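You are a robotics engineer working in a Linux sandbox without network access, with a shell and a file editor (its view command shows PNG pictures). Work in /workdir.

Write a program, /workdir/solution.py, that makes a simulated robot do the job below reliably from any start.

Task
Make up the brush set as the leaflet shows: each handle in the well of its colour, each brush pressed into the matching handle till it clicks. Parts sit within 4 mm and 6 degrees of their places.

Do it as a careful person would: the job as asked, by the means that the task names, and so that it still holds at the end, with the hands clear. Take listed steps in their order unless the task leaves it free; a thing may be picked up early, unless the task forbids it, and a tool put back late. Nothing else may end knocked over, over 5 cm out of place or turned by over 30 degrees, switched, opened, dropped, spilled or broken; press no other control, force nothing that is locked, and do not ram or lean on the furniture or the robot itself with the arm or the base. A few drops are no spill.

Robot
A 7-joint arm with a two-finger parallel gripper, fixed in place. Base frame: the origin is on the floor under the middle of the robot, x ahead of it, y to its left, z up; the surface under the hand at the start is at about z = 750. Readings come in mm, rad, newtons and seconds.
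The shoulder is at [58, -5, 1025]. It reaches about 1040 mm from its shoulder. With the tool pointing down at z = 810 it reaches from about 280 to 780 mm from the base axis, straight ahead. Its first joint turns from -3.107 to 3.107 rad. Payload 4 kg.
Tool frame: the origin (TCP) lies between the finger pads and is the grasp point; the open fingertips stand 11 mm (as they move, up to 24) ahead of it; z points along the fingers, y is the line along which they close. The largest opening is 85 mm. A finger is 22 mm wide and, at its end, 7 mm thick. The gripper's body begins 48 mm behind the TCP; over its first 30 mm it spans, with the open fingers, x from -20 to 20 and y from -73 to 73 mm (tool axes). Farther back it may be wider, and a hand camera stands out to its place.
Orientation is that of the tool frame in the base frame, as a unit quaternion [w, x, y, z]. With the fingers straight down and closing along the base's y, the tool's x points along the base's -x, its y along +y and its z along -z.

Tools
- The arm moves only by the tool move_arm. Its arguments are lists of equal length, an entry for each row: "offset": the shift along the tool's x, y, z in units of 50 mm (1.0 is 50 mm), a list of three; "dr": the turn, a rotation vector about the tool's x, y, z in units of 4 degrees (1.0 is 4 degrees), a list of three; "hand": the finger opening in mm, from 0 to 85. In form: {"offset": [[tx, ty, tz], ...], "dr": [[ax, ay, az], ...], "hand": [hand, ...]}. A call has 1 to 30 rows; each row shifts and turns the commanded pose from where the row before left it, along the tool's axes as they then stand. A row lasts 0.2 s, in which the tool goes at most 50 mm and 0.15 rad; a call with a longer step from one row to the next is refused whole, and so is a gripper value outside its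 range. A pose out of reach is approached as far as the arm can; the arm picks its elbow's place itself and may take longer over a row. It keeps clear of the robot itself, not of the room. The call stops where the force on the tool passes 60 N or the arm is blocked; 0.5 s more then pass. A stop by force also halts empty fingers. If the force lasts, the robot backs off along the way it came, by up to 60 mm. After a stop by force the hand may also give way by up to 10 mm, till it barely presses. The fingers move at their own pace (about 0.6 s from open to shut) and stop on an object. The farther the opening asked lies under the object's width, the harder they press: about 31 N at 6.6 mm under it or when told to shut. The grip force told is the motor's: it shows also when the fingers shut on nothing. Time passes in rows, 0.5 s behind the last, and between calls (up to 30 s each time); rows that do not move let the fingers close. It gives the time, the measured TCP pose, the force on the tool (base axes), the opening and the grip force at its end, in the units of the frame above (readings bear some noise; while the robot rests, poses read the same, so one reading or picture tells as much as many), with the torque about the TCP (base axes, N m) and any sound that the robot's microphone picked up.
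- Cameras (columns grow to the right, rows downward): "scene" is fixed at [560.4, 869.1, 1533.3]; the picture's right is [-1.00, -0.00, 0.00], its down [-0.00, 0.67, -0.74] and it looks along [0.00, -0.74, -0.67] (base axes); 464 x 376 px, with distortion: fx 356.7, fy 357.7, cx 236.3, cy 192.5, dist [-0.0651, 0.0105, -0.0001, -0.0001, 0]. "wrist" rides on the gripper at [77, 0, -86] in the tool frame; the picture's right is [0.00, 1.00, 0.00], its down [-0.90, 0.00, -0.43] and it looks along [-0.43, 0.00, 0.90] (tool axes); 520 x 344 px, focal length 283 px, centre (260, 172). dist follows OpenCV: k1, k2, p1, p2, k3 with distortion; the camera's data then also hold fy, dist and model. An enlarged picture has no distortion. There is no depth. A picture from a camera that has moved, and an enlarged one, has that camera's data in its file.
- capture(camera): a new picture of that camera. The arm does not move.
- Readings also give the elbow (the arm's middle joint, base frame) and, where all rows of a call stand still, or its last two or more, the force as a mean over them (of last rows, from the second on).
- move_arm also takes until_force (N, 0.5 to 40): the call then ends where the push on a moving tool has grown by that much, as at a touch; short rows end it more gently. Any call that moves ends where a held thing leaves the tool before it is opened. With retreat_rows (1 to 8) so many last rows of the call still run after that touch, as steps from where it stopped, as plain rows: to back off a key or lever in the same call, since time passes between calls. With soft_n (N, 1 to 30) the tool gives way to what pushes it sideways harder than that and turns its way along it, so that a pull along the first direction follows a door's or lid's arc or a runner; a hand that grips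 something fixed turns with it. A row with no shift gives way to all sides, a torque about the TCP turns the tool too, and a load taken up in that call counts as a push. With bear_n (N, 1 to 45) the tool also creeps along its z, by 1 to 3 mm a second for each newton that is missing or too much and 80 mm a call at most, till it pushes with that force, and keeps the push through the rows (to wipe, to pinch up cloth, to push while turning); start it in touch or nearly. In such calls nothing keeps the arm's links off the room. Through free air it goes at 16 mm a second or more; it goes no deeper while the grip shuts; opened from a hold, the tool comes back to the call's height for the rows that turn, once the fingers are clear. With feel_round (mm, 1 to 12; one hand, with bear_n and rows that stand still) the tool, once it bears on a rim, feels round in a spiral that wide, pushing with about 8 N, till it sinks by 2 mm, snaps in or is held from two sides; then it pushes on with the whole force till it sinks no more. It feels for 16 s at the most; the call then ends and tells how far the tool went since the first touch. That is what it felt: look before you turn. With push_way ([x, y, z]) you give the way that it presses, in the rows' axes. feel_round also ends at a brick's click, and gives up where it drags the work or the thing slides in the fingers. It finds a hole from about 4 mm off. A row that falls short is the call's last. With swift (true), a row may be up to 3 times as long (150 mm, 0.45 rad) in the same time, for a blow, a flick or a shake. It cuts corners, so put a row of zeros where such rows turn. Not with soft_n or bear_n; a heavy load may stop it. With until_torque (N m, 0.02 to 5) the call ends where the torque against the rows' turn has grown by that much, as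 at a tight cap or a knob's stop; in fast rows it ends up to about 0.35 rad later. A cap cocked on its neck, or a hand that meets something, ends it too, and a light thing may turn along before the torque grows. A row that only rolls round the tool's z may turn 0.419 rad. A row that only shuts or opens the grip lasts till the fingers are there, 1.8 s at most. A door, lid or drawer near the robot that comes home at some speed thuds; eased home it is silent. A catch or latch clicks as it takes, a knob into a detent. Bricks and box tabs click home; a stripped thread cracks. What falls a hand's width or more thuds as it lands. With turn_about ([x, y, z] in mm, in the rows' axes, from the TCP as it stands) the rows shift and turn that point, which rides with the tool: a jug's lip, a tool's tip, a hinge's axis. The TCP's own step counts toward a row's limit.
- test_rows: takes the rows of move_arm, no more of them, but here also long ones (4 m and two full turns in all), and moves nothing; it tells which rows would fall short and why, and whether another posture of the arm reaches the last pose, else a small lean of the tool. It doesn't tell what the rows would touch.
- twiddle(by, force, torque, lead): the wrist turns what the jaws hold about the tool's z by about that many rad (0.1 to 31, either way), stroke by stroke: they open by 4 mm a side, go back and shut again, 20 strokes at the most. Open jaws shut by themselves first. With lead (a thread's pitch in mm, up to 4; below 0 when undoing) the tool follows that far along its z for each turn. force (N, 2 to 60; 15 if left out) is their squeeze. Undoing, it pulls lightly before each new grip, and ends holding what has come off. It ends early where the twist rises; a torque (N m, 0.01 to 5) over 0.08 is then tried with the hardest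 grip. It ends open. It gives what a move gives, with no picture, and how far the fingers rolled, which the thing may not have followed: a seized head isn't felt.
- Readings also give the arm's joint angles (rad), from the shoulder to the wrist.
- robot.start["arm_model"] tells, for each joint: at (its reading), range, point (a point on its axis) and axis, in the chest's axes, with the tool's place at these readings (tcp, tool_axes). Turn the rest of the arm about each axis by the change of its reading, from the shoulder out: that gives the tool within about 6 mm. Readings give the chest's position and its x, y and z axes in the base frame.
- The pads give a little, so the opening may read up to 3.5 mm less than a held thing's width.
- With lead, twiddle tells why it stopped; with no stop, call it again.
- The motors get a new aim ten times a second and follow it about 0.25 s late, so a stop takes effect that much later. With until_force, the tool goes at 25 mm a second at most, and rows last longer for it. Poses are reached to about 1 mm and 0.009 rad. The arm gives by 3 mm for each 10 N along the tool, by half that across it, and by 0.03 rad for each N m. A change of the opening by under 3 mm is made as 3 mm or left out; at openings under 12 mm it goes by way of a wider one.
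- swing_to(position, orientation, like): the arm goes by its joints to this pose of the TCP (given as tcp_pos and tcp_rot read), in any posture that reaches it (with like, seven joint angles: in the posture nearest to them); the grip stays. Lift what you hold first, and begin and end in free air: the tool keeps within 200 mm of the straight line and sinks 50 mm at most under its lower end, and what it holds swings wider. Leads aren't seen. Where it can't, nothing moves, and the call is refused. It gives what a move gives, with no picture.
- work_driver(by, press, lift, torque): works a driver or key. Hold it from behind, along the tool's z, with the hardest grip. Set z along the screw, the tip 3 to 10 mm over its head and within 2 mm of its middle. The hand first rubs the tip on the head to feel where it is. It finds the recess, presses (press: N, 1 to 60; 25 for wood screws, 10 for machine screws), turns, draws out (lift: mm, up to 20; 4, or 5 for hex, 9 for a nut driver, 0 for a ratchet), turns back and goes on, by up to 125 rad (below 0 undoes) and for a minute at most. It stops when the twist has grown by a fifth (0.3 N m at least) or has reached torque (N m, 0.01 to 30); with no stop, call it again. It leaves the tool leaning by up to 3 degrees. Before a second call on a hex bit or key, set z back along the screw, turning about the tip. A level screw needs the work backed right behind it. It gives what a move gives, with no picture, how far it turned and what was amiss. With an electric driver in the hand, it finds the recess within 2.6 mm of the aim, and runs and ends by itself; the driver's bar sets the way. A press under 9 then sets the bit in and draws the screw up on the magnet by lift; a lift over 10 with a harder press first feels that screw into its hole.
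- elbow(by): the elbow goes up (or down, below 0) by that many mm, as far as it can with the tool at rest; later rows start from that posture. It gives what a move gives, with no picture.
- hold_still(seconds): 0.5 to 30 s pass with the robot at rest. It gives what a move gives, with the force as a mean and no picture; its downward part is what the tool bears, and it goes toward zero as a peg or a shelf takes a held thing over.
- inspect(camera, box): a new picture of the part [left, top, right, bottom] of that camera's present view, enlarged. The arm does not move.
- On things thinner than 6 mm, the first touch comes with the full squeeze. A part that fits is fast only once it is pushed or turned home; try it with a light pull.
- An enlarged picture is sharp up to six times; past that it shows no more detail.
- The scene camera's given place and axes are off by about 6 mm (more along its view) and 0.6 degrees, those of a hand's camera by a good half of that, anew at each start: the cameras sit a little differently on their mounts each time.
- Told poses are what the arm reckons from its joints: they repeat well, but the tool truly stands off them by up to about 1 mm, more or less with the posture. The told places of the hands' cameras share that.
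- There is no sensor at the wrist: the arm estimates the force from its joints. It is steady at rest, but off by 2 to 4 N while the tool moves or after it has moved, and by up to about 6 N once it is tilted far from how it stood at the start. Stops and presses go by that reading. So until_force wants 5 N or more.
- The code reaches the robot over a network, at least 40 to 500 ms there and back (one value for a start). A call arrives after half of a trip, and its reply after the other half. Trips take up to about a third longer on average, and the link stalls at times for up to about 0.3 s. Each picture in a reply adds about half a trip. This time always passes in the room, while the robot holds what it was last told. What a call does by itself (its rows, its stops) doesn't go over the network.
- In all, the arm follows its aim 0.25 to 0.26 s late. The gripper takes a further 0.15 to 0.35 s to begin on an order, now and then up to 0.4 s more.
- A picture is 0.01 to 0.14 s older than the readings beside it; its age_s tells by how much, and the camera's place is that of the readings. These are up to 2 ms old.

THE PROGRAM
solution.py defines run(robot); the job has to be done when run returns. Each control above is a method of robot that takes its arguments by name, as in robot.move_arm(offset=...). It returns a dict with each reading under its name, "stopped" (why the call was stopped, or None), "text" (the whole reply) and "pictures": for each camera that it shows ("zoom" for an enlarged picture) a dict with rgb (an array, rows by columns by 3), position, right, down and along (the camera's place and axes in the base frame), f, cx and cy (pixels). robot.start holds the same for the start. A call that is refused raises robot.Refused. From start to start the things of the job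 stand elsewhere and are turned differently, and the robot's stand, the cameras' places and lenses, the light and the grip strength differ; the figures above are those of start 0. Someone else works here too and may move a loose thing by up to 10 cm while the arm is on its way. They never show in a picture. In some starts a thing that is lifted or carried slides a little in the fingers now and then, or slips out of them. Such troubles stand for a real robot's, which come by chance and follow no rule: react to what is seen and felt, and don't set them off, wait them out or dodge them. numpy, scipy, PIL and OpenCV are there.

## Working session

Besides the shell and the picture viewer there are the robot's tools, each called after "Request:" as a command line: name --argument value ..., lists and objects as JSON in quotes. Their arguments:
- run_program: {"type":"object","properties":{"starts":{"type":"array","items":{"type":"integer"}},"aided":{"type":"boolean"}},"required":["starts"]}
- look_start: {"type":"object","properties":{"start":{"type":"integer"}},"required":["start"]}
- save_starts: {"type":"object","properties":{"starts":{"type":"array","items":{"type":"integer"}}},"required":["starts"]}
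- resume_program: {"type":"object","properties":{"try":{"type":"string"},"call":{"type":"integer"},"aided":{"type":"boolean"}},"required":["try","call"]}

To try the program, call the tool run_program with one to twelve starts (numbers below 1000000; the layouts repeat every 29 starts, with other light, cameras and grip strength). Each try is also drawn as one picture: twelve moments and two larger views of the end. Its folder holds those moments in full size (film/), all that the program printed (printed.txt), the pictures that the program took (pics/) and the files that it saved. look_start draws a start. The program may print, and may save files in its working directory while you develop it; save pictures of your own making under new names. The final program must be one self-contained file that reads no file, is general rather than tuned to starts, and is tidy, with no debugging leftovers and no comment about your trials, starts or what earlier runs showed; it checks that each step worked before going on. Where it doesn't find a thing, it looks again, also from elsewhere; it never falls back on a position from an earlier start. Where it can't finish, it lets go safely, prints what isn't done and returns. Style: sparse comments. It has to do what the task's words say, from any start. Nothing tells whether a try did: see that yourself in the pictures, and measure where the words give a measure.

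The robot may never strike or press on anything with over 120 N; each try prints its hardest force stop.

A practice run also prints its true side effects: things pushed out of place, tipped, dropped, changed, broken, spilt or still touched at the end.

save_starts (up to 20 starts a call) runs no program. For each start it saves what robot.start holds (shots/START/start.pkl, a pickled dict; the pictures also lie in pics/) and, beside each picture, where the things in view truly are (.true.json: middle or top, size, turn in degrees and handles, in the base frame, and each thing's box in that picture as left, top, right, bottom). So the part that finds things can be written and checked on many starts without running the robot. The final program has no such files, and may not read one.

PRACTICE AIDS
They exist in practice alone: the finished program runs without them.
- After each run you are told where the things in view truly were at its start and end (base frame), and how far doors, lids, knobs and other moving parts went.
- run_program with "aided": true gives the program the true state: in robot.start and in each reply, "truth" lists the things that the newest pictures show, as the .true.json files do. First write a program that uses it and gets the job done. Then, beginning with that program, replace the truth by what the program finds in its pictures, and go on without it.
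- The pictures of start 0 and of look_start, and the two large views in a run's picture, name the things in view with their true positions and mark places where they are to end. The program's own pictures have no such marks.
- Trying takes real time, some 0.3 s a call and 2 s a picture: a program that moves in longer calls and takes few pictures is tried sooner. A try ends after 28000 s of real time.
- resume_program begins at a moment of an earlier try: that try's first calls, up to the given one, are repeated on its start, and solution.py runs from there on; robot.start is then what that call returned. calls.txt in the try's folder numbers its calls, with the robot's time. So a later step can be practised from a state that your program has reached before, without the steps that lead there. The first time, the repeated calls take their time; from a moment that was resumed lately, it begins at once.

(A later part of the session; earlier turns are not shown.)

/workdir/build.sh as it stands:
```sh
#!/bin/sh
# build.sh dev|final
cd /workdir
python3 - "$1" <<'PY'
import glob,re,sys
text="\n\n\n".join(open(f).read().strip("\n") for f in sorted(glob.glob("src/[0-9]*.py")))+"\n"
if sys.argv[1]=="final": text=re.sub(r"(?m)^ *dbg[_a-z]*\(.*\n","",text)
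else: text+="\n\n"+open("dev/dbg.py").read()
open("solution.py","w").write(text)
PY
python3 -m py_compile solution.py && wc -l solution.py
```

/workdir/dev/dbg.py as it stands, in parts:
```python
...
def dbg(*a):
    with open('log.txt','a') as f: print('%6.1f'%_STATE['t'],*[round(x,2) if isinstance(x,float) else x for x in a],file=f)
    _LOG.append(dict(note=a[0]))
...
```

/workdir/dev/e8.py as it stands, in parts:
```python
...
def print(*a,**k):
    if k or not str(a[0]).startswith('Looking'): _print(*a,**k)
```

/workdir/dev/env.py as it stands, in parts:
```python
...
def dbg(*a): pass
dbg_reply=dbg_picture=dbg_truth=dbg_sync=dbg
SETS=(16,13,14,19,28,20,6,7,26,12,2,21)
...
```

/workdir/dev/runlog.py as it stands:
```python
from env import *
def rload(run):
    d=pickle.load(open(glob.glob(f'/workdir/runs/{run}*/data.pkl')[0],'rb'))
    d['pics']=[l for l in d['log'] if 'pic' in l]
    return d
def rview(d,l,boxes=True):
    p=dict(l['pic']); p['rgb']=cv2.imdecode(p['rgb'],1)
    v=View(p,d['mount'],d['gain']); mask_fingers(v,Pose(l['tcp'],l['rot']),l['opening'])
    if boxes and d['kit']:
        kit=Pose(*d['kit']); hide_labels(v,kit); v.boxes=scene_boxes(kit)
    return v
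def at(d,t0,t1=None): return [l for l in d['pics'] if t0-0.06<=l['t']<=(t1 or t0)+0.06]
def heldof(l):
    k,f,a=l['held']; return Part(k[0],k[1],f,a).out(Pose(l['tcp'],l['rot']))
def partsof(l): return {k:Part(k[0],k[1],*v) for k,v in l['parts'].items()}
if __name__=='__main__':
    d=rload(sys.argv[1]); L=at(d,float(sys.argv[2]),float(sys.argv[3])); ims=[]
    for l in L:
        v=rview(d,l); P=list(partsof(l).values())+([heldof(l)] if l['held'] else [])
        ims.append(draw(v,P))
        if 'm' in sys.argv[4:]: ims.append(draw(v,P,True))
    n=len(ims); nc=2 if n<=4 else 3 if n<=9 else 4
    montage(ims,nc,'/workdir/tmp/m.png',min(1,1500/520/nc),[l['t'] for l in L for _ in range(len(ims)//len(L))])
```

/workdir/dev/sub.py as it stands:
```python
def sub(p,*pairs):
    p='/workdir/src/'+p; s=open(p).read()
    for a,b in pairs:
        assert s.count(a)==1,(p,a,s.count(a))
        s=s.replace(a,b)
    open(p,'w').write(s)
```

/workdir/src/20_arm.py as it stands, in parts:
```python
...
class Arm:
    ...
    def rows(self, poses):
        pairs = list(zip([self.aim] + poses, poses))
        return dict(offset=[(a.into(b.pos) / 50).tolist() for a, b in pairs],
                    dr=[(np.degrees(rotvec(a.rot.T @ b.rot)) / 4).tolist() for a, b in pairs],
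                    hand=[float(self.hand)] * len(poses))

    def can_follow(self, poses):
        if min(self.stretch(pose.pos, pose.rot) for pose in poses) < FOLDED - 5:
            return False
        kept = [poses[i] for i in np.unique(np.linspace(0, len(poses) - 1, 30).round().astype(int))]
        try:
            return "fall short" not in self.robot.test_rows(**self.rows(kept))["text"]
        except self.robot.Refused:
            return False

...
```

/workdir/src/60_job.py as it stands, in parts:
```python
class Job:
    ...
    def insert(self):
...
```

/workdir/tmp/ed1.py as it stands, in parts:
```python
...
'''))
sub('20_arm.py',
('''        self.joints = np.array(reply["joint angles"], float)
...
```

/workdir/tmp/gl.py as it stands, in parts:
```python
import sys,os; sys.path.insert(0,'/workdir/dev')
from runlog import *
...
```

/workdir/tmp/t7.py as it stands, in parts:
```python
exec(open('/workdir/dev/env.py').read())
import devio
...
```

Request:
run_program --starts '[215,216,217,218,219,220,221,222,223,224,225,226]'

```text
start 215: the program ran to its end; ended at 925 s after 627 calls; force stops 0; side effects: none; picture: runs/022_start215/film.png
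truly, at the start (base frame, mm): red brush handle middle [640.0, 11.0, 797.0], turned -170.0 degrees; orange brush handle middle [505.0, 258.0, 797.0], turned 1.0 degrees; yellow brush handle middle [470.0, 347.0, 797.0], turned 65.0 degrees; green brush handle middle [497.0, -10.0, 797.0], turned -19.0 degrees; blue brush handle middle [466.0, 292.0, 797.0], turned -139.0 degrees; purple brush handle middle [551.0, 230.0, 797.0], turned -116.0 degrees; red tube brush middle [665.0, -138.0, 824.0], turned 0.0 degrees; orange tube brush middle [535.0, -202.0, 824.0], turned 0.0 degrees; yellow tube brush middle [600.0, -138.0, 824.0], turned 0.0 degrees; green tube brush middle [665.0, -202.0, 824.0], turned 0.0 degrees; blue tube brush middle [773.0, -338.0, 765.0], turned 146.0 degrees; purple tube brush middle [520.0, -303.0, 768.0], turned -80.0 degrees; brush set kit board middle [635.0, 80.0, 764.0], turned -90.0 degrees
truly, at the end (base frame, mm): red brush handle middle [737.0, 194.0, 803.0], turned -170.0 degrees; orange brush handle middle [738.0, 149.0, 803.0], turned 70.0 degrees; yellow brush handle middle [737.0, 103.0, 803.0], turned 66.0 degrees; green brush handle middle [737.0, 56.0, 803.0], turned -17.0 degrees; blue brush handle middle [738.0, 12.0, 803.0], turned -137.0 degrees; purple brush handle middle [737.0, -36.0, 803.0], turned -105.0 degrees; red tube brush middle [737.0, 194.0, 885.0], turned 0.0 degrees; orange tube brush middle [738.0, 149.0, 885.0], turned 45.0 degrees; yellow tube brush middle [737.0, 103.0, 885.0], turned 1.0 degrees; green tube brush middle [737.0, 56.0, 885.0], turned 6.0 degrees; blue tube brush middle [738.0, 12.0, 885.0], turned -100.0 degrees; purple tube brush middle [737.0, -36.0, 885.0], turned 46.0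 degrees; brush set kit board middle [635.0, 80.0, 764.0], turned -90.0 degrees; white brush stand middle [730.0, 80.0, 778.0], turned -90.0 degrees
Looking again: no way to get there
The brush set is made up.

start 216: the program ran to its end; ended at 799 s after 539 calls; force stops 0; side effects: none; picture: runs/022_start216/film.png
truly, at the start (base frame, mm): red brush handle middle [592.0, 312.0, 797.0], turned -94.0 degrees; orange brush handle middle [761.0, 417.0, 797.0], turned 154.0 degrees; yellow brush handle middle [613.0, 163.0, 797.0], turned -99.0 degrees; green brush handle middle [663.0, 263.0, 797.0], turned 70.0 degrees; blue brush handle middle [658.0, 210.0, 797.0], turned 94.0 degrees; purple brush handle middle [593.0, 480.0, 785.0], turned -148.0 degrees; red tube brush middle [715.0, -88.0, 824.0], turned 0.0 degrees; orange tube brush middle [585.0, -152.0, 824.0], turned 0.0 degrees; yellow tube brush middle [650.0, -88.0, 824.0], turned 0.0 degrees; green tube brush middle [715.0, -152.0, 824.0], turned 0.0 degrees; blue tube brush middle [572.0, -32.0, 776.0], turned 96.0 degrees; purple tube brush middle [760.0, -220.0, 768.0], turned -78.0 degrees; brush set kit board middle [685.0, 130.0, 764.0], turned -90.0 degrees
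truly, at the end (base frame, mm): red brush handle middle [787.0, 245.0, 803.0], turned -84.0 degrees; orange brush handle middle [788.0, 198.0, 803.0], turned 175.0 degrees; yellow brush handle middle [788.0, 153.0, 803.0], turned -94.0 degrees; green brush handle middle [788.0, 106.0, 803.0], turned 60.0 degrees; blue brush handle middle [788.0, 60.0, 803.0], turned 91.0 degrees; purple brush handle middle [788.0, 14.0, 803.0], turned -167.0 degrees; red tube brush middle [787.0, 245.0, 885.0], turned 15.0 degrees; orange tube brush middle [788.0, 198.0, 885.0], turned 25.0 degrees; yellow tube brush middle [788.0, 153.0, 885.0], turned -1.0 degrees; green tube brush middle [788.0, 106.0, 885.0], turned 10.0 degrees; blue tube brush middle [788.0, 60.0, 885.0], turned -105.0 degrees; purple tube brush middle [788.0, 14.0, 885.0], turned -135.0 degrees; brush set kit board middle [685.0, 130.0, 764.0], turned -90.0 degrees; white brush stand middle [780.0, 130.0, 778.0], turned -90.0 degrees
The brush set is made up.

start 217: the program ran to its end; ended at 694 s after 488 calls; force stops 0; side effects: none; picture: runs/022_start217/film.png
truly, at the start (base frame, mm): red brush handle middle [659.0, 262.0, 797.0], turned 36.0 degrees; orange brush handle middle [471.0, 279.0, 797.0], turned -78.0 degrees; yellow brush handle middle [555.0, 439.0, 782.0], turned 177.0 degrees; green brush handle middle [629.0, 215.0, 797.0], turned 35.0 degrees; blue brush handle middle [714.0, 272.0, 797.0], turned -26.0 degrees; purple brush handle middle [502.0, 425.0, 785.0], turned 94.0 degrees; red tube brush middle [665.0, -138.0, 824.0], turned 0.0 degrees; orange tube brush middle [535.0, -202.0, 824.0], turned 0.0 degrees; yellow tube brush middle [600.0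, -138.0, 824.0], turned 0.0 degrees; green tube brush middle [665.0, -202.0, 824.0], turned 0.0 degrees; blue tube brush middle [635.0, -31.0, 777.0], turned 76.0 degrees; purple tube brush middle [507.0, -259.0, 778.0], turned -29.0 degrees
truly, at the end (base frame, mm): red brush handle middle [737.0, 195.0, 803.0], turned 43.0 degrees; orange brush handle middle [737.0, 148.0, 803.0], turned 22.0 degrees; yellow brush handle middle [737.0, 103.0, 803.0], turned 114.0 degrees; green brush handle middle [737.0, 56.0, 803.0], turned 61.0 degrees; blue brush handle middle [738.0, 11.0, 803.0], turned -27.0 degrees; purple brush handle middle [739.0, -35.0, 803.0], turned 109.0 degrees; red tube brush middle [737.0, 195.0, 885.0], turned 0.0 degrees; orange tube brush middle [737.0, 148.0, 885.0], turned 50.0 degrees; yellow tube brush middle [737.0, 103.0, 885.0], turned 1.0 degrees; green tube brush middle [737.0, 56.0, 885.0], turned 11.0 degrees; blue tube brush middle [738.0, 11.0, 885.0], turned -134.0 degrees; purple tube brush middle [739.0, -35.0, 885.0], turned 169.0 degrees; brush set kit board middle [635.0, 80.0, 764.0], turned -90.0 degrees; white brush stand middle [730.0, 80.0, 778.0], turned -90.0 degrees
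The brush set is made up.

start 218: the program ran to its end; ended at 1178 s after 905 calls; force stops 0; side effects: none; picture: runs/022_start218/film.png
truly, at the start (base frame, mm): red brush handle middle [572.0, 94.0, 797.0], turned 52.0 degrees; orange brush handle middle [754.0, 359.0, 797.0], turned -121.0 degrees; yellow brush handle middle [493.0, 363.0, 797.0], turned 65.0 degrees; green brush handle middle [448.0, 181.0, 785.0], turned -105.0 degrees; blue brush handle middle [451.0, 235.0, 785.0], turned 162.0 degrees; purple brush handle middle [658.0, 362.0, 797.0], turned 95.0 degrees; red tube brush middle [665.0, -38.0, 824.0], turned 0.0 degrees; orange tube brush middle [535.0, -102.0, 824.0], turned 0.0 degrees; yellow tube brush middle [600.0, -38.0, 824.0], turned 0.0 degrees; green tube brush middle [665.0, -102.0, 824.0], turned 0.0 degrees; blue tube brush middle [735.0, -45.0, 777.0], turned -47.0 degrees; purple tube brush middle [511.0, 159.0, 780.0], turned -21.0 degrees
truly, at the end (base frame, mm): red brush handle middle [737.0, 294.0, 803.0], turned 48.0 degrees; orange brush handle middle [738.0, 249.0, 803.0], turned -110.0 degrees; yellow brush handle middle [737.0, 202.0, 803.0], turned 70.0 degrees; green brush handle middle [737.0, 156.0, 803.0], turned -134.0 degrees; blue brush handle middle [737.0, 110.0, 803.0], turned -126.0 degrees; purple brush handle middle [738.0, 65.0, 803.0], turned 165.0 degrees; red tube brush middle [737.0, 294.0, 885.0], turned -155.0 degrees; orange tube brush middle [738.0, 249.0, 885.0], turned -25.0 degrees; yellow tube brush middle [737.0, 202.0, 885.0], turned 5.0 degrees; green tube brush middle [737.0, 156.0, 885.0], turned 12.0 degrees; blue tube brush middle [737.0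, 110.0, 885.0], turned 29.0 degrees; purple tube brush middle [738.0, 65.0, 885.0], turned -69.0 degrees; brush set kit board middle [635.0, 180.0, 764.0], turned -90.0 degrees; white brush stand middle [730.0, 180.0, 778.0], turned -90.0 degrees
Looking again: the purple brush has moved
Looking again: stopped in row 7: the held thing left the tool; the commanded pose is now the measured one
Looking again: stopped in row 6: the held thing left the tool; the commanded pose is now the measured one
Looking again: stopped in row 8: the held thing left the tool; the commanded pose is now the measured one
Looking again: stopped in row 7: the held thing left the tool; the commanded pose is now the measured one
The brush set is made up.

start 219: the program ran to its end; ended at 625 s after 487 calls; force stops 0; side effects: none; picture: runs/022_start219/film.png
truly, at the start (base frame, mm): red brush handle middle [626.0, 471.0, 785.0], turned -20.0 degrees; orange brush handle middle [758.0, 389.0, 797.0], turned -105.0 degrees; yellow brush handle middle [487.0, 440.0, 797.0], turned 80.0 degrees; green brush handle middle [491.0, 131.0, 797.0], turned 98.0 degrees; blue brush handle middle [645.0, 232.0, 797.0], turned 135.0 degrees; purple brush handle middle [546.0, 125.0, 797.0], turned 122.0 degrees; red tube brush middle [665.0, -88.0, 824.0], turned 0.0 degrees; orange tube brush middle [535.0, -152.0, 824.0], turned 0.0 degrees; yellow tube brush middle [600.0, -88.0, 824.0], turned 0.0 degrees; green tube brush middle [665.0, -152.0, 824.0], turned 0.0 degrees; blue tube brush middle [534.0, -14.0, 776.0], turned 76.0 degrees; purple tube brush middle [396.0, -53.0, 767.0], turned 141.0 degrees; carton of handles middle [610.0, 640.0, 805.0],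 turned -90.0 degrees
truly, at the end (base frame, mm): red brush handle middle [737.0, 245.0, 803.0], turned -20.0 degrees; orange brush handle middle [737.0, 198.0, 803.0], turned -85.0 degrees; yellow brush handle middle [737.0, 152.0, 803.0], turned 85.0 degrees; green brush handle middle [737.0, 106.0, 803.0], turned 99.0 degrees; blue brush handle middle [737.0, 60.0, 803.0], turned 137.0 degrees; purple brush handle middle [738.0, 15.0, 803.0], turned 132.0 degrees; red tube brush middle [737.0, 245.0, 885.0], turned 0.0 degrees; orange tube brush middle [737.0, 198.0, 885.0], turned 45.0 degrees; yellow tube brush middle [737.0, 152.0, 885.0], turned 0.0 degrees; green tube brush middle [737.0, 106.0, 885.0], turned 15.0 degrees; blue tube brush middle [737.0, 60.0, 885.0], turned -145.0 degrees; purple tube brush middle [738.0, 15.0, 885.0], turned 80.0 degrees; brush set kit board middle [635.0, 130.0, 764.0], turned -90.0 degrees; white brush stand middle [730.0, 130.0, 778.0], turned -90.0 degrees
The brush set is made up.

start 220: the program ran to its end; ended at 729 s after 519 calls; force stops 0; side effects: none; picture: runs/022_start220/film.png
truly, at the start (base frame, mm): red brush handle middle [599.0, 317.0, 797.0], turned 115.0 degrees; orange brush handle middle [561.0, 178.0, 797.0], turned -128.0 degrees; yellow brush handle middle [613.0, 258.0, 797.0], turned 128.0 degrees; green brush handle middle [491.0, 147.0, 797.0], turned 127.0 degrees; blue brush handle middle [517.0, 210.0, 797.0], turned -96.0 degrees; purple brush handle middle [701.0, 385.0, 797.0], turned 158.0 degrees; red tube brush middle [665.0, -38.0, 824.0], turned 0.0 degrees; orange tube brush middle [535.0, -102.0, 824.0], turned 0.0 degrees; yellow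 tube brush middle [600.0, -38.0, 824.0], turned 0.0 degrees; green tube brush middle [665.0, -102.0, 824.0], turned 0.0 degrees; blue tube brush middle [475.0, -89.0, 776.0], turned -17.0 degrees; purple tube brush middle [624.0, -161.0, 777.0], turned -22.0 degrees; brush set kit board middle [635.0, 180.0, 764.0], turned -90.0 degrees; white brush stand middle [730.0, 180.0, 778.0], turned -90.0 degrees
truly, at the end (base frame, mm): red brush handle middle [737.0, 294.0, 803.0], turned 115.0 degrees; orange brush handle middle [737.0, 248.0, 803.0], turned -63.0 degrees; yellow brush handle middle [738.0, 202.0, 803.0], turned 138.0 degrees; green brush handle middle [737.0, 156.0, 803.0], turned 129.0 degrees; blue brush handle middle [738.0, 110.0, 803.0], turned -96.0 degrees; purple brush handle middle [738.0, 65.0, 803.0], turned 173.0 degrees; red tube brush middle [738.0, 294.0, 885.0], turned -35.0 degrees; orange tube brush middle [737.0, 248.0, 885.0], turned 28.0 degrees; yellow tube brush middle [738.0, 202.0, 885.0], turned 9.0 degrees; green tube brush middle [737.0, 156.0, 885.0], turned 5.0 degrees; blue tube brush middle [738.0, 110.0, 885.0], turned -120.0 degrees; purple tube brush middle [738.0, 65.0, 885.0], turned 172.0 degrees; brush set kit board middle [635.0, 180.0, 764.0], turned -90.0 degrees; white brush stand middle [730.0, 180.0, 778.0], turned -90.0 degrees
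The brush set is made up.

start 221: the program ran to its end; ended at 654 s after 506 calls; force stops 0; side effects: none; picture: runs/022_start221/film.png
truly, at the start (base frame, mm): red brush handle middle [488.0, 151.0, 797.0], turned -22.0 degrees; orange brush handle middle [443.0, 79.0, 785.0], turned 28.0 degrees; yellow brush handle middle [623.0, 253.0, 797.0], turned -50.0 degrees; green brush handle middle [678.0, 256.0, 797.0], turned -178.0 degrees; blue brush handle middle [529.0, 166.0, 797.0], turned 79.0 degrees; purple brush handle middle [744.0, 394.0, 797.0], turned -94.0 degrees; red tube brush middle [665.0, -138.0, 824.0], turned 0.0 degrees; orange tube brush middle [535.0, -202.0, 824.0], turned 0.0 degrees; yellow tube brush middle [600.0, -138.0, 824.0], turned 0.0 degrees; green tube brush middle [665.0, -202.0, 824.0], turned 0.0 degrees; blue tube brush middle [563.0, -55.0, 777.0], turned 71.0 degrees; purple tube brush middle [517.0, -246.0, 780.0], turned 54.0 degrees
truly, at the end (base frame, mm): red brush handle middle [737.0, 194.0, 803.0], turned -23.0 degrees; orange brush handle middle [737.0, 149.0, 803.0], turned 19.0 degrees; yellow brush handle middle [737.0, 102.0, 803.0], turned -49.0 degrees; green brush handle middle [737.0, 56.0, 803.0], turned -178.0 degrees; blue brush handle middle [738.0, 10.0, 803.0], turned 74.0 degrees; purple brush handle middle [737.0, -36.0, 803.0], turned -90.0 degrees; red tube brush middle [737.0, 194.0, 885.0], turned 21.0 degrees; orange tube brush middle [737.0, 149.0, 885.0], turned 31.0 degrees; yellow tube brush middle [737.0, 102.0, 885.0], turned 0.0 degrees; green tube brush middle [737.0, 56.0, 885.0], turned 0.0 degrees; blue tube brush middle [738.0, 10.0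, 885.0], turned -171.0 degrees; purple tube brush middle [737.0, -36.0, 885.0], turned -126.0 degrees; brush set kit board middle [635.0, 80.0, 764.0], turned -90.0 degrees; white brush stand middle [730.0, 80.0, 778.0], turned -90.0 degrees
The brush set is made up.

start 222: the program ran to its end; ended at 818 s after 519 calls; force stops 0; side effects: none; picture: runs/022_start222/film.png
truly, at the start (base frame, mm): red brush handle middle [441.0, 120.0, 785.0], turned -78.0 degrees; orange brush handle middle [510.0, 210.0, 797.0], turned -96.0 degrees; yellow brush handle middle [558.0, 445.0, 785.0], turned 63.0 degrees; green brush handle middle [573.0, 401.0, 797.0], turned 165.0 degrees; blue brush handle middle [627.0, 439.0, 783.0], turned -104.0 degrees; purple brush handle middle [726.0, 264.0, 797.0], turned 171.0 degrees; red tube brush middle [665.0, -138.0, 824.0], turned 0.0 degrees; orange tube brush middle [535.0, -202.0, 824.0], turned 0.0 degrees; yellow tube brush middle [600.0, -138.0, 824.0], turned 0.0 degrees; green tube brush middle [665.0, -202.0, 824.0], turned 0.0 degrees; blue tube brush middle [418.0, -76.0, 764.0], turned 168.0 degrees; purple tube brush middle [548.0, 66.0, 780.0], turned -74.0 degrees; brush set kit board middle [635.0, 80.0, 764.0], turned -90.0 degrees; white brush stand middle [730.0, 80.0, 778.0], turned -90.0 degrees
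truly, at the end (base frame, mm): red brush handle middle [738.0, 195.0, 803.0], turned -68.0 degrees; orange brush handle middle [738.0, 148.0, 803.0], turned -2.0 degrees; yellow brush handle middle [737.0, 102.0, 803.0], turned 24.0 degrees; green brush handle middle [737.0, 56.0, 803.0], turned 169.0 degrees; blue brush handle middle [737.0, 10.0, 803.0], turned -161.0 degrees; purple brush handle middle [737.0, -36.0, 803.0], turned -123.0 degrees; red tube brush middle [738.0, 195.0, 885.0], turned -1.0 degrees; orange tube brush middle [738.0, 148.0, 885.0], turned 43.0 degrees; yellow tube brush middle [737.0, 102.0, 885.0], turned 6.0 degrees; green tube brush middle [737.0, 56.0, 885.0], turned 0.0 degrees; blue tube brush middle [737.0, 10.0, 885.0], turned 5.0 degrees; purple tube brush middle [737.0, -36.0, 885.0], turned -70.0 degrees; brush set kit board middle [635.0, 80.0, 764.0], turned -90.0 degrees; white brush stand middle [730.0, 80.0, 778.0], turned -90.0 degrees
The brush set is made up.

start 223: the program ran to its end; ended at 991 s after 723 calls; force stops 0; side effects: none; picture: runs/022_start223/film.png
truly, at the start (base frame, mm): red brush handle middle [727.0, 446.0, 759.0], turned 174.0 degrees; orange brush handle middle [757.0, 304.0, 797.0], turned 81.0 degrees; yellow brush handle middle [543.0, 98.0, 797.0], turned 34.0 degrees; green brush handle middle [506.0, 399.0, 797.0], turned 13.0 degrees; blue brush handle middle [540.0, 60.0, 797.0], turned -54.0 degrees; purple brush handle middle [565.0, 439.0, 785.0], turned -175.0 degrees; red tube brush middle [665.0, -138.0, 824.0], turned 0.0 degrees; orange tube brush middle [536.0, -207.0, 825.0], turned 0.0 degrees; yellow tube brush middle [600.0, -138.0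, 824.0], turned 0.0 degrees; green tube brush middle [665.0, -202.0, 824.0], turned 0.0 degrees; blue tube brush middle [528.0, -74.0, 777.0], turned 65.0 degrees; purple tube brush middle [550.0, -179.0, 795.0], turned 64.0 degrees; brush set kit board middle [635.0, 80.0, 764.0], turned -90.0 degrees
truly, at the end (base frame, mm): red brush handle middle [737.0, 194.0, 803.0], turned 30.0 degrees; orange brush handle middle [737.0, 148.0, 803.0], turned 138.0 degrees; yellow brush handle middle [737.0, 102.0, 803.0], turned 174.0 degrees; green brush handle middle [737.0, 56.0, 803.0], turned 171.0 degrees; blue brush handle middle [738.0, 11.0, 803.0], turned -29.0 degrees; purple brush handle middle [737.0, -36.0, 803.0], turned 172.0 degrees; red tube brush middle [737.0, 194.0, 885.0], turned 0.0 degrees; orange tube brush middle [737.0, 148.0, 885.0], turned 115.0 degrees; yellow tube brush middle [737.0, 102.0, 885.0], turned -16.0 degrees; green tube brush middle [737.0, 56.0, 885.0], turned 6.0 degrees; blue tube brush middle [738.0, 11.0, 885.0], turned -72.0 degrees; purple tube brush middle [737.0, -36.0, 885.0], turned -140.0 degrees; brush set kit board middle [635.0, 80.0, 764.0], turned -90.0 degrees; white brush stand middle [730.0, 80.0, 778.0], turned -90.0 degrees
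Looking again: stopped in row 21: the held thing left the tool; the commanded pose is now the measured one
Looking again: stopped in row 9: the held thing left the tool; the commanded pose is now the measured one
The brush set is made up.

start 224: the program ran to its end; ended at 953 s after 679 calls; force stops 0; side effects: none; picture: runs/022_start224/film.png
truly, at the start (base frame, mm): red brush handle middle [711.0, 400.0, 797.0], turned -114.0 degrees; orange brush handle middle [416.0, 372.0, 759.0], turned 95.0 degrees; yellow brush handle middle [484.0, 203.0, 797.0], turned 42.0 degrees; green brush handle middle [550.0, 215.0, 797.0], turned 167.0 degrees; blue brush handle middle [666.0, 14.0, 797.0], turned -2.0 degrees; purple brush handle middle [735.0, 267.0, 797.0], turned 156.0 degrees; red tube brush middle [665.0, -138.0, 824.0], turned 0.0 degrees; orange tube brush middle [535.0, -202.0, 824.0], turned 0.0 degrees; yellow tube brush middle [600.0, -138.0, 824.0], turned 0.0 degrees; green tube brush middle [665.0, -202.0, 824.0], turned 0.0 degrees; blue tube brush middle [643.0, 166.0, 776.0], turned -14.0 degrees; purple tube brush middle [428.0, -215.0, 767.0], turned -145.0 degrees; brush set kit board middle [635.0, 80.0, 764.0], turned -90.0 degrees; white brush stand middle [730.0, 80.0, 778.0], turned -90.0 degrees
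truly, at the end (base frame, mm): red brush handle middle [737.0, 195.0, 803.0], turned -124.0 degrees; orange brush handle middle [738.0, 148.0, 803.0], turned -40.0 degrees; yellow brush handle middle [737.0, 102.0, 803.0], turned 49.0 degrees; green brush handle middle [738.0, 56.0, 803.0], turned 169.0 degrees; blue brush handle middle [737.0, 10.0, 803.0], turned 11.0 degrees; purple brush handle middle [737.0, -36.0, 803.0], turned 166.0 degrees; red tube brush middle [737.0, 195.0, 885.0], turned 0.0 degrees; orange tube brush middle [738.0, 148.0, 885.0], turned 50.0 degrees; yellow tube brush middle [737.0, 102.0, 885.0], turned 1.0 degrees; green tube brush middle [738.0, 56.0, 885.0], turned 6.0 degrees; blue tube brush middle [737.0, 10.0, 885.0], turned -20.0 degrees; purple tube brush middle [737.0, -36.0, 885.0], turned 114.0 degrees; brush set kit board middle [635.0, 80.0, 764.0], turned -90.0 degrees; white brush stand middle [730.0, 80.0, 778.0], turned -90.0 degrees
Looking again: stopped in row 7: the held thing left the tool; the commanded pose is now the measured one
Looking again: stopped in row 8: the held thing left the tool; the commanded pose is now the measured one
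The brush set is made up.

start 225: the program ran to its end; ended at 805 s after 609 calls; force stops 0; side effects: none; picture: runs/022_start225/film.png
truly, at the start (base frame, mm): red brush handle middle [521.0, 239.0, 797.0], turned 39.0 degrees; orange brush handle middle [475.0, 165.0, 797.0], turned 125.0 degrees; yellow brush handle middle [680.0, 436.0, 785.0], turned 128.0 degrees; green brush handle middle [581.0, 161.0, 797.0], turned -91.0 degrees; blue brush handle middle [526.0, 197.0, 797.0], turned -62.0 degrees; purple brush handle middle [598.0, 435.0, 785.0], turned 162.0 degrees; red tube brush middle [665.0, -138.0, 824.0], turned 0.0 degrees; orange tube brush middle [535.0, -202.0, 824.0], turned 0.0 degrees; yellow tube brush middle [600.0, -138.0, 824.0], turned 0.0 degrees; green tube brush middle [665.0, -202.0, 824.0], turned 0.0 degrees; blue tube brush middle [638.0, 9.0, 777.0], turned 60.0 degrees; purple tube brush middle [424.0, -232.0, 767.0], turned 173.0 degrees; brush set kit board middle [635.0, 80.0, 764.0], turned -90.0 degrees; white brush stand middle [730.0, 80.0, 778.0], turned -90.0 degrees
truly, at the end (base frame, mm): red brush handle middle [737.0, 194.0, 803.0], turned 65.0 degrees; orange brush handle middle [737.0, 149.0, 803.0], turned -137.0 degrees; yellow brush handle middle [738.0, 103.0, 803.0], turned 121.0 degrees; green brush handle middle [738.0, 56.0, 803.0], turned 170.0 degrees; blue brush handle middle [737.0, 10.0, 803.0], turned -24.0 degrees; purple brush handle middle [737.0, -35.0, 803.0], turned 163.0 degrees; red tube brush middle [737.0, 194.0, 885.0], turned 0.0 degrees; orange tube brush middle [737.0, 149.0, 885.0], turned 79.0 degrees; yellow tube brush middle [738.0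, 103.0, 885.0], turned 0.0 degrees; green tube brush middle [738.0, 56.0, 885.0], turned 5.0 degrees; blue tube brush middle [737.0, 10.0, 885.0], turned -118.0 degrees; purple tube brush middle [737.0, -35.0, 885.0], turned -134.0 degrees; brush set kit board middle [635.0, 80.0, 764.0], turned -90.0 degrees; white brush stand middle [730.0, 80.0, 778.0], turned -90.0 degrees
Looking again: stopped in row 9: the held thing left the tool; the commanded pose is now the measured one
Looking again: stopped in row 9: the held thing left the tool; the commanded pose is now the measured one
The brush set is made up.

start 226: the program ran to its end; ended at 642 s after 482 calls; force stops 0; side effects: none; picture: runs/022_start226/film.png
truly, at the start (base frame, mm): red brush handle middle [565.0, 100.0, 797.0], turned -92.0 degrees; orange brush handle middle [555.0, 253.0, 797.0], turned 82.0 degrees; yellow brush handle middle [417.0, 386.0, 759.0], turned -90.0 degrees; green brush handle middle [606.0, 339.0, 797.0], turned -97.0 degrees; blue brush handle middle [566.0, 523.0, 785.0], turned 167.0 degrees; purple brush handle middle [542.0, 339.0, 797.0], turned 51.0 degrees; red tube brush middle [665.0, -38.0, 824.0], turned 0.0 degrees; orange tube brush middle [535.0, -102.0, 824.0], turned 0.0 degrees; yellow tube brush middle [600.0, -38.0, 824.0], turned 0.0 degrees; green tube brush middle [665.0, -102.0, 824.0], turned 0.0 degrees; blue tube brush middle [498.0, -170.0, 765.0], turned 15.0 degrees; purple tube brush middle [404.0, -33.0, 767.0], turned 144.0 degrees; brush set kit board middle [635.0, 180.0, 764.0], turned -90.0 degrees; white brush stand middle [730.0, 180.0, 778.0], turned -90.0 degrees
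truly, at the end (base frame, mm): red brush handle middle [738.0, 295.0, 803.0], turned -91.0 degrees; orange brush handle middle [738.0, 248.0, 803.0], turned 147.0 degrees; yellow brush handle middle [738.0, 202.0, 803.0], turned -149.0 degrees; green brush handle middle [737.0, 156.0, 803.0], turned -71.0 degrees; blue brush handle middle [737.0, 110.0, 803.0], turned 171.0 degrees; purple brush handle middle [738.0, 65.0, 803.0], turned 61.0 degrees; red tube brush middle [738.0, 295.0, 885.0], turned -45.0 degrees; orange tube brush middle [738.0, 248.0, 885.0], turned 10.0 degrees; yellow tube brush middle [738.0, 202.0, 885.0], turned 1.0 degrees; green tube brush middle [737.0, 156.0, 885.0], turned 11.0 degrees; blue tube brush middle [737.0, 110.0, 885.0], turned -110.0 degrees; purple tube brush middle [738.0, 65.0, 885.0], turned 110.0 degrees; brush set kit board middle [635.0, 180.0, 764.0], turned -90.0 degrees; white brush stand middle [730.0, 180.0, 778.0], turned -90.0 degrees
The brush set is made up.
```

View /workdir/runs/022_start218/film.png

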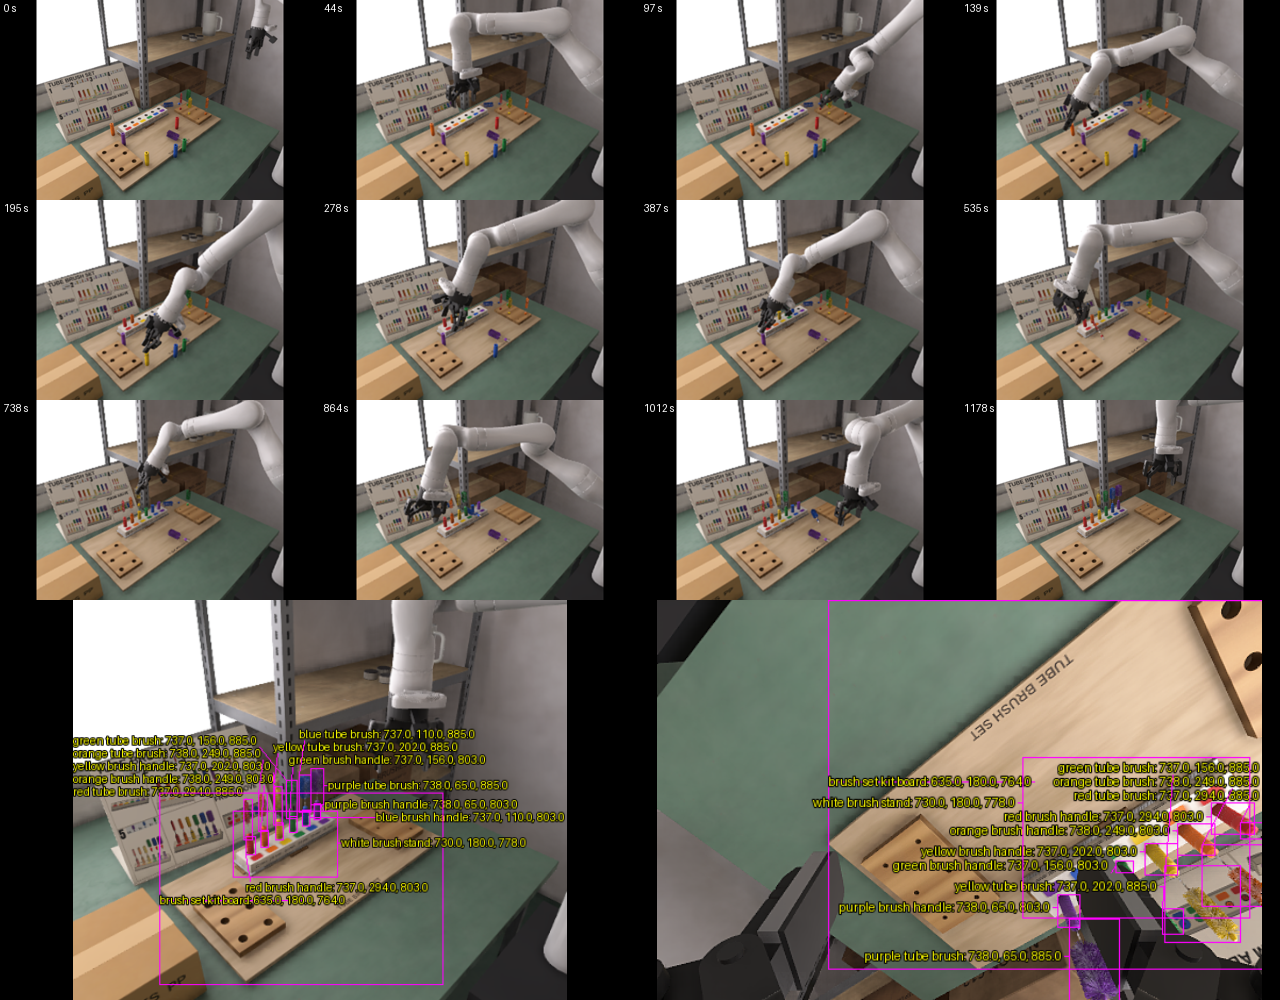

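```bash
cd /workdir; cp solution.py tmp/solution_022.py; ls runs/022_start218 runs/022_start218/film | head -40; head -5 runs/022_start218/calls.txt | cut -c1-300; grep -n -i -B3 "left the tool" runs/022_start218/calls.txt | cut -c1-260 | head -40; cat dev/drops.py
```

```text
runs/022_start218:
calls.txt
film
film.png
pics
printed.txt
solution.py

runs/022_start218/film:
00_0s.png
01_44s.png
02_97s.png
03_139s.png
04_195s.png
05_278s.png
06_387s.png
07_535s.png
08_738s.png
09_864s.png
10_1012s.png
11_1178s.png
1 0.1 s capture
2 18.9 s swing_to
3 19.0 s test_rows
4 23.0 s move_arm
5 24.9 s move_arm
import sys,glob,re,itertools
for f in sorted(glob.glob(f'/workdir/runs/{sys.argv[1]}*/log.txt')):
    ev=[]
    for l in open(f):
        w=l.split()
        if w[1]=='DROP': ev.append('\n  %s %s%s %s:'%(w[0],w[2][:3],w[3][0],re.sub(r'[ .]+',' ',l[l.index('['):].strip())))
        elif w[1]=='TROUBLE' and 'purpose' not in l:
            m=' '.join(w[2:]); m=re.sub(r'(the )?(\w\w\w)\w* (b|h)(rush|andle)',r'\2\3',m).replace('is not in sight','?').replace('no way to take','X').replace('is not where it was','gone')
            ev.append(m[:34])
        elif w[1]=='plan' and w[-1]!='body': ev.append(w[-1])
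    out=' '.join(k+('*%d'%n if n>1 else '')+('' if k[0]=='\n' else ';') for k,n in ((k,len(list(g))) for k,g in itertools.groupby(ev)))
    L=out.split('\n'); print('==',f.split('/')[-2],len(L)-1,'drops',L[0]); print('\n'.join(l for l in L[1:] if not l.strip().endswith(':')))
```

```bash
cd /workdir && cat > tmp/slip.py <<'EOF'
import sys,os,re; sys.path.insert(0,'/workdir/dev')
from runlog import *
for f in sorted(glob.glob('/workdir/runs/02[01]_*/log.txt')):
    lines=open(f).read().split('\n'); plan=None
    for l in lines:
        if ' plan ' in l: plan=l
        if 'reply' in l and 'left the tool' in l:
            print(f.split('/')[-2], plan.strip()[:75],'|',l.split()[0],l[l.rindex('] [',0,l.rindex('] [')):][1:])
EOF
python3 tmp/slip.py; cat runs/022_start215/printed.txt; awk '{print $2,$4}' runs/022_start215/calls.txt | awk '{if($2==p)n++; else{if(p=="test_rows"&&n>5)print t,p,n; n=1;t=$1}; p=$2}' | head -30
```

```text
020_start65 200.1 plan red handle 4.1 [-57.   0.  19.] [ 1.  0. -0.] 33.0 body | 207.5  [323. 217. 798.] [ 1.   0.  -1.6]
020_start65 517.9 plan red brush 5.9 [50.  0. 98.] [-0.5   0.   -0.87] 27.0 body | 527.9  [665. -10. 915.] [ 0.8 -1.  -1.8]
020_start66 159.9 plan orange handle 5.9 [28.  0. 54.] [-0.5   0.   -0.87] 33.0 body | 176.5  [583. 119. 890.] [-0.8 -0.8  0.1]
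020_start66 638.5 plan orange brush 5.9 [50.  0. 92.] [-0.5   0.   -0.87] 31.0 body | 652.0  [ 580. -112. 1001.] [-0.6 -0.2  0.1]
020_start78 409.0 plan purple handle 5.5 [28.  0. 60.] [-0.5   0.   -0.87] 33.0 body | 424.6  [642.  34. 884.] [2.7 0.5 0. ]
021_start111 497.6 plan green brush 5.8 [50.  0. 98.] [-0.5   0.   -0.87] 40.0 body | 512.0  [691.  52. 977.] [-1.9  1.2  2.5]
021_start87 348.4 plan blue handle 5.9 [28.  0. 54.] [-0.5   0.   -0.87] 33.0 body | 364.0  [672. 141. 880.] [ 4.8 -0.6 -0.6]
021_start89 233.1 plan yellow handle 5.9 [28.  0. 54.] [-0.5   0.   -0.87] 33.0 body | 250.3  [676. 104. 885.] [-1.6 -0.6  1.7]
021_start89 352.4 plan yellow handle 4.2 [-57.   0.  19.] [ 1.  0. -0.] 33.0 body | 362.9  [564.  87. 813.] [-2.4 -0.9 -1.1]
021_start89 1006.8 plan purple brush 3.4 [69.  0. 56.] [-0.87  0.   -0.5 ] 51.0 body | 1029.9  [604. -33. 871.] [-2.2 -0.5 -1.4]
Looking again: no way to get there
The brush set is made up.
647.3 test_rows 33
671.1 test_rows 32
```

```bash
cd /workdir && awk '$2>600 && $2<800' runs/022_start215/calls.txt | awk '{if($4==p)n++; else{if(p!="")printf "%s:%s %s x%d; ",c,t,p,n; n=1;t=$2;c=$1}; p=$4}'; echo; ls runs/022_start215/pics | wc -l; ls runs/022_start215/pics | tail -5;  ls runs/022_start215/film; grep -l 'no way' runs/0{14,16,17,20,21}*/log.txt | while read f; do echo $f $(grep -c ' no way \[' $f) $(grep -c 'no way to get there' $f); done
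```

```text
375:601.3 move_arm x1; 376:601.7 capture x1; 377:602.2 inspect x1; 378:604.6 move_arm x1; 379:605.2 test_rows x1; 380:607.3 move_arm x7; 387:617.6 test_rows x1; 388:622.8 move_arm x1; 389:623.2 test_rows x1; 390:626.6 move_arm x2; 392:628.6 capture x1; 393:629.1 inspect x3; 396:632.7 move_arm x8; 404:647.3 test_rows x33; 437:662.3 move_arm x3; 440:670.7 swing_to x1; 441:671.1 test_rows x32; 473:683.4 move_arm x3; 476:686.4 test_rows x1; 477:691.1 move_arm x1; 478:691.4 capture x1; 479:692.0 test_rows x1; 480:695.0 move_arm x1; 481:695.3 capture x1; 482:695.9 test_rows x1; 483:698.7 move_arm x1; 484:699.1 capture x1; 485:699.7 test_rows x1; 486:702.7 move_arm x1; 487:703.1 capture x1; 488:703.6 test_rows x1; 489:706.4 move_arm x1; 490:706.7 capture x1; 491:707.3 test_rows x1; 492:710.5 move_arm x1; 493:710.9 capture x1; 494:711.5 test_rows x1; 495:714.5 move_arm x1; 496:714.9 capture x1; 497:715.4 test_rows x1; 498:718.9 move_arm x1; 499:719.2 capture x1; 500:719.8 test_rows x1; 501:722.4 move_arm x1; 502:722.8 capture x1; 503:723.3 test_rows x1; 504:727.3 move_arm x1; 505:727.7 capture x1; 506:728.2 test_rows x1; 507:731.7 move_arm x1; 508:732.1 capture x1; 509:739.1 move_arm x1; 510:740.0 test_rows x1; 511:743.5 move_arm x4; 515:752.4 capture x1; 516:753.0 inspect x1; 517:753.5 test_rows x1; 518:755.5 move_arm x1; 519:755.9 capture x1; 520:756.4 inspect x1; 521:759.5 move_arm x1; 522:759.9 test_rows x1; 523:761.8 move_arm x7; 530:771.5 test_rows x1; 531:776.3 move_arm x9; 540:794.3 test_rows x1; 541:797.1 move_arm x1; 542:797.5 capture x1; 543:798.0 inspect x1; 
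286
668_zoom.png
669_zoom.json
669_zoom.png
670_zoom.json
670_zoom.png
00_0s.png
01_47s.png
02_76s.png
03_135s.png
04_166s.png
05_236s.png
06_293s.png
07_407s.png
08_506s.png
09_699s.png
10_824s.png
11_925s.png
runs/014_start12/log.txt 2 0
runs/014_start18/log.txt 1 0
runs/016_start11/log.txt 0 1
runs/016_start8/log.txt 101 0
runs/017_start10/log.txt 0 0
runs/017_start35/log.txt 3 0
runs/017_start41/log.txt 4 0
runs/017_start42/log.txt 0 0
runs/020_start64/log.txt 2 0
runs/020_start65/log.txt 1 0
runs/021_start86/log.txt 0 0
```

```bash
cd /workdir && cat dev/fake.py && python3 - <<'EOF'
import sys; sys.path.insert(0,'dev')
from sub import sub
sub('20_arm.py',('''            return "fall short" not in self.robot.test_rows(**self.rows(kept))["text"]
''','''            text = self.robot.test_rows(**self.rows(kept))["text"]
            dbg_test(poses, text)
            return "fall short" not in text
'''))
open('dev/dbg.py','a').write('''def dbg_test(poses,text):
    if 'fall short' in text:
        with open('tests.txt','a') as f: print('%6.1f'%_STATE['t'],len(poses),poses[-1].pos.round(),poses[-1].rot[:,2].round(2),poses[-1].rot[:,0].round(2),text[:400].replace('\\n',' '),file=f)
''')
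s=open('dev/env.py').read().replace('dbg_reply=dbg_picture','dbg_test=dbg_reply=dbg_picture'); open('dev/env.py','w').write(s)
EOF
./build.sh dev
```

```text
from runlog import *
import types
class FakeRobot:
    def __init__(s,start): s.start=pickle.load(open(f'/workdir/shots/{start%29}/start.pkl','rb')); s.start.setdefault('stopped',None); s.start.setdefault('text','')
def fakejob(run,start,t):
    d=rload(run); l=[l for l in d['pics'] if l['t']<=t+.06][-1]
    j=Job(FakeRobot(start)); j.kit=Pose(*d['kit']); j.boxes=scene_boxes(j.kit); j.parts=partsof(l); j.arm.aim=j.arm.pose=Pose(l['tcp'],l['rot']); j.mount=d['mount']
    return j
def show(j,P,n=6):
    for p in P[:n]:
        print(' merit %.1f'%p.merit,'held',p.held.foot.round(),p.held.axis.round(2),'grip %.1f'%grip_merit(p.held),'open',p.opening,'slack %.0f'%j.arm.slack(p.pose.pos,p.pose.rot),'z',(p.pose.rot[:,2]@j.kit.rot).round(2),'y',(p.pose.rot[:,1]@j.kit.rot).round(2))
1521 solution.py
```

Request:
run_program --starts '[215]' --aided true

```text
start 215: the program ran to its end; ended at 904 s after 577 calls; force stops 0; side effects: none; picture: runs/023_start215/film.png
truly, at the start (base frame, mm): red brush handle middle [640.0, 11.0, 797.0], turned -170.0 degrees; orange brush handle middle [505.0, 258.0, 797.0], turned 1.0 degrees; yellow brush handle middle [470.0, 347.0, 797.0], turned 65.0 degrees; green brush handle middle [497.0, -10.0, 797.0], turned -19.0 degrees; blue brush handle middle [466.0, 292.0, 797.0], turned -139.0 degrees; purple brush handle middle [551.0, 230.0, 797.0], turned -116.0 degrees; red tube brush middle [665.0, -138.0, 824.0], turned 0.0 degrees; orange tube brush middle [535.0, -202.0, 824.0], turned 0.0 degrees; yellow tube brush middle [600.0, -138.0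, 824.0], turned 0.0 degrees; green tube brush middle [665.0, -202.0, 824.0], turned 0.0 degrees; blue tube brush middle [773.0, -338.0, 765.0], turned 146.0 degrees; purple tube brush middle [520.0, -303.0, 768.0], turned -80.0 degrees; brush set kit board middle [635.0, 80.0, 764.0], turned -90.0 degrees
truly, at the end (base frame, mm): red brush handle middle [737.0, 195.0, 803.0], turned -170.0 degrees; orange brush handle middle [737.0, 149.0, 803.0], turned 79.0 degrees; yellow brush handle middle [738.0, 103.0, 803.0], turned 67.0 degrees; green brush handle middle [738.0, 56.0, 803.0], turned -17.0 degrees; blue brush handle middle [738.0, 12.0, 803.0], turned -134.0 degrees; purple brush handle middle [737.0, -36.0, 803.0], turned -105.0 degrees; red tube brush middle [737.0, 195.0, 885.0], turned 0.0 degrees; orange tube brush middle [737.0, 149.0, 885.0], turned 45.0 degrees; yellow tube brush middle [738.0, 103.0, 885.0], turned 5.0 degrees; green tube brush middle [738.0, 56.0, 885.0], turned 5.0 degrees; blue tube brush middle [738.0, 12.0, 885.0], turned 110.0 degrees; purple tube brush middle [737.0, -36.0, 885.0], turned 44.0 degrees; brush set kit board middle [635.0, 80.0, 764.0], turned -90.0 degrees; white brush stand middle [730.0, 80.0, 778.0], turned -90.0 degrees
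Looking again: the blue brush is not where it was
The brush set is made up.
```

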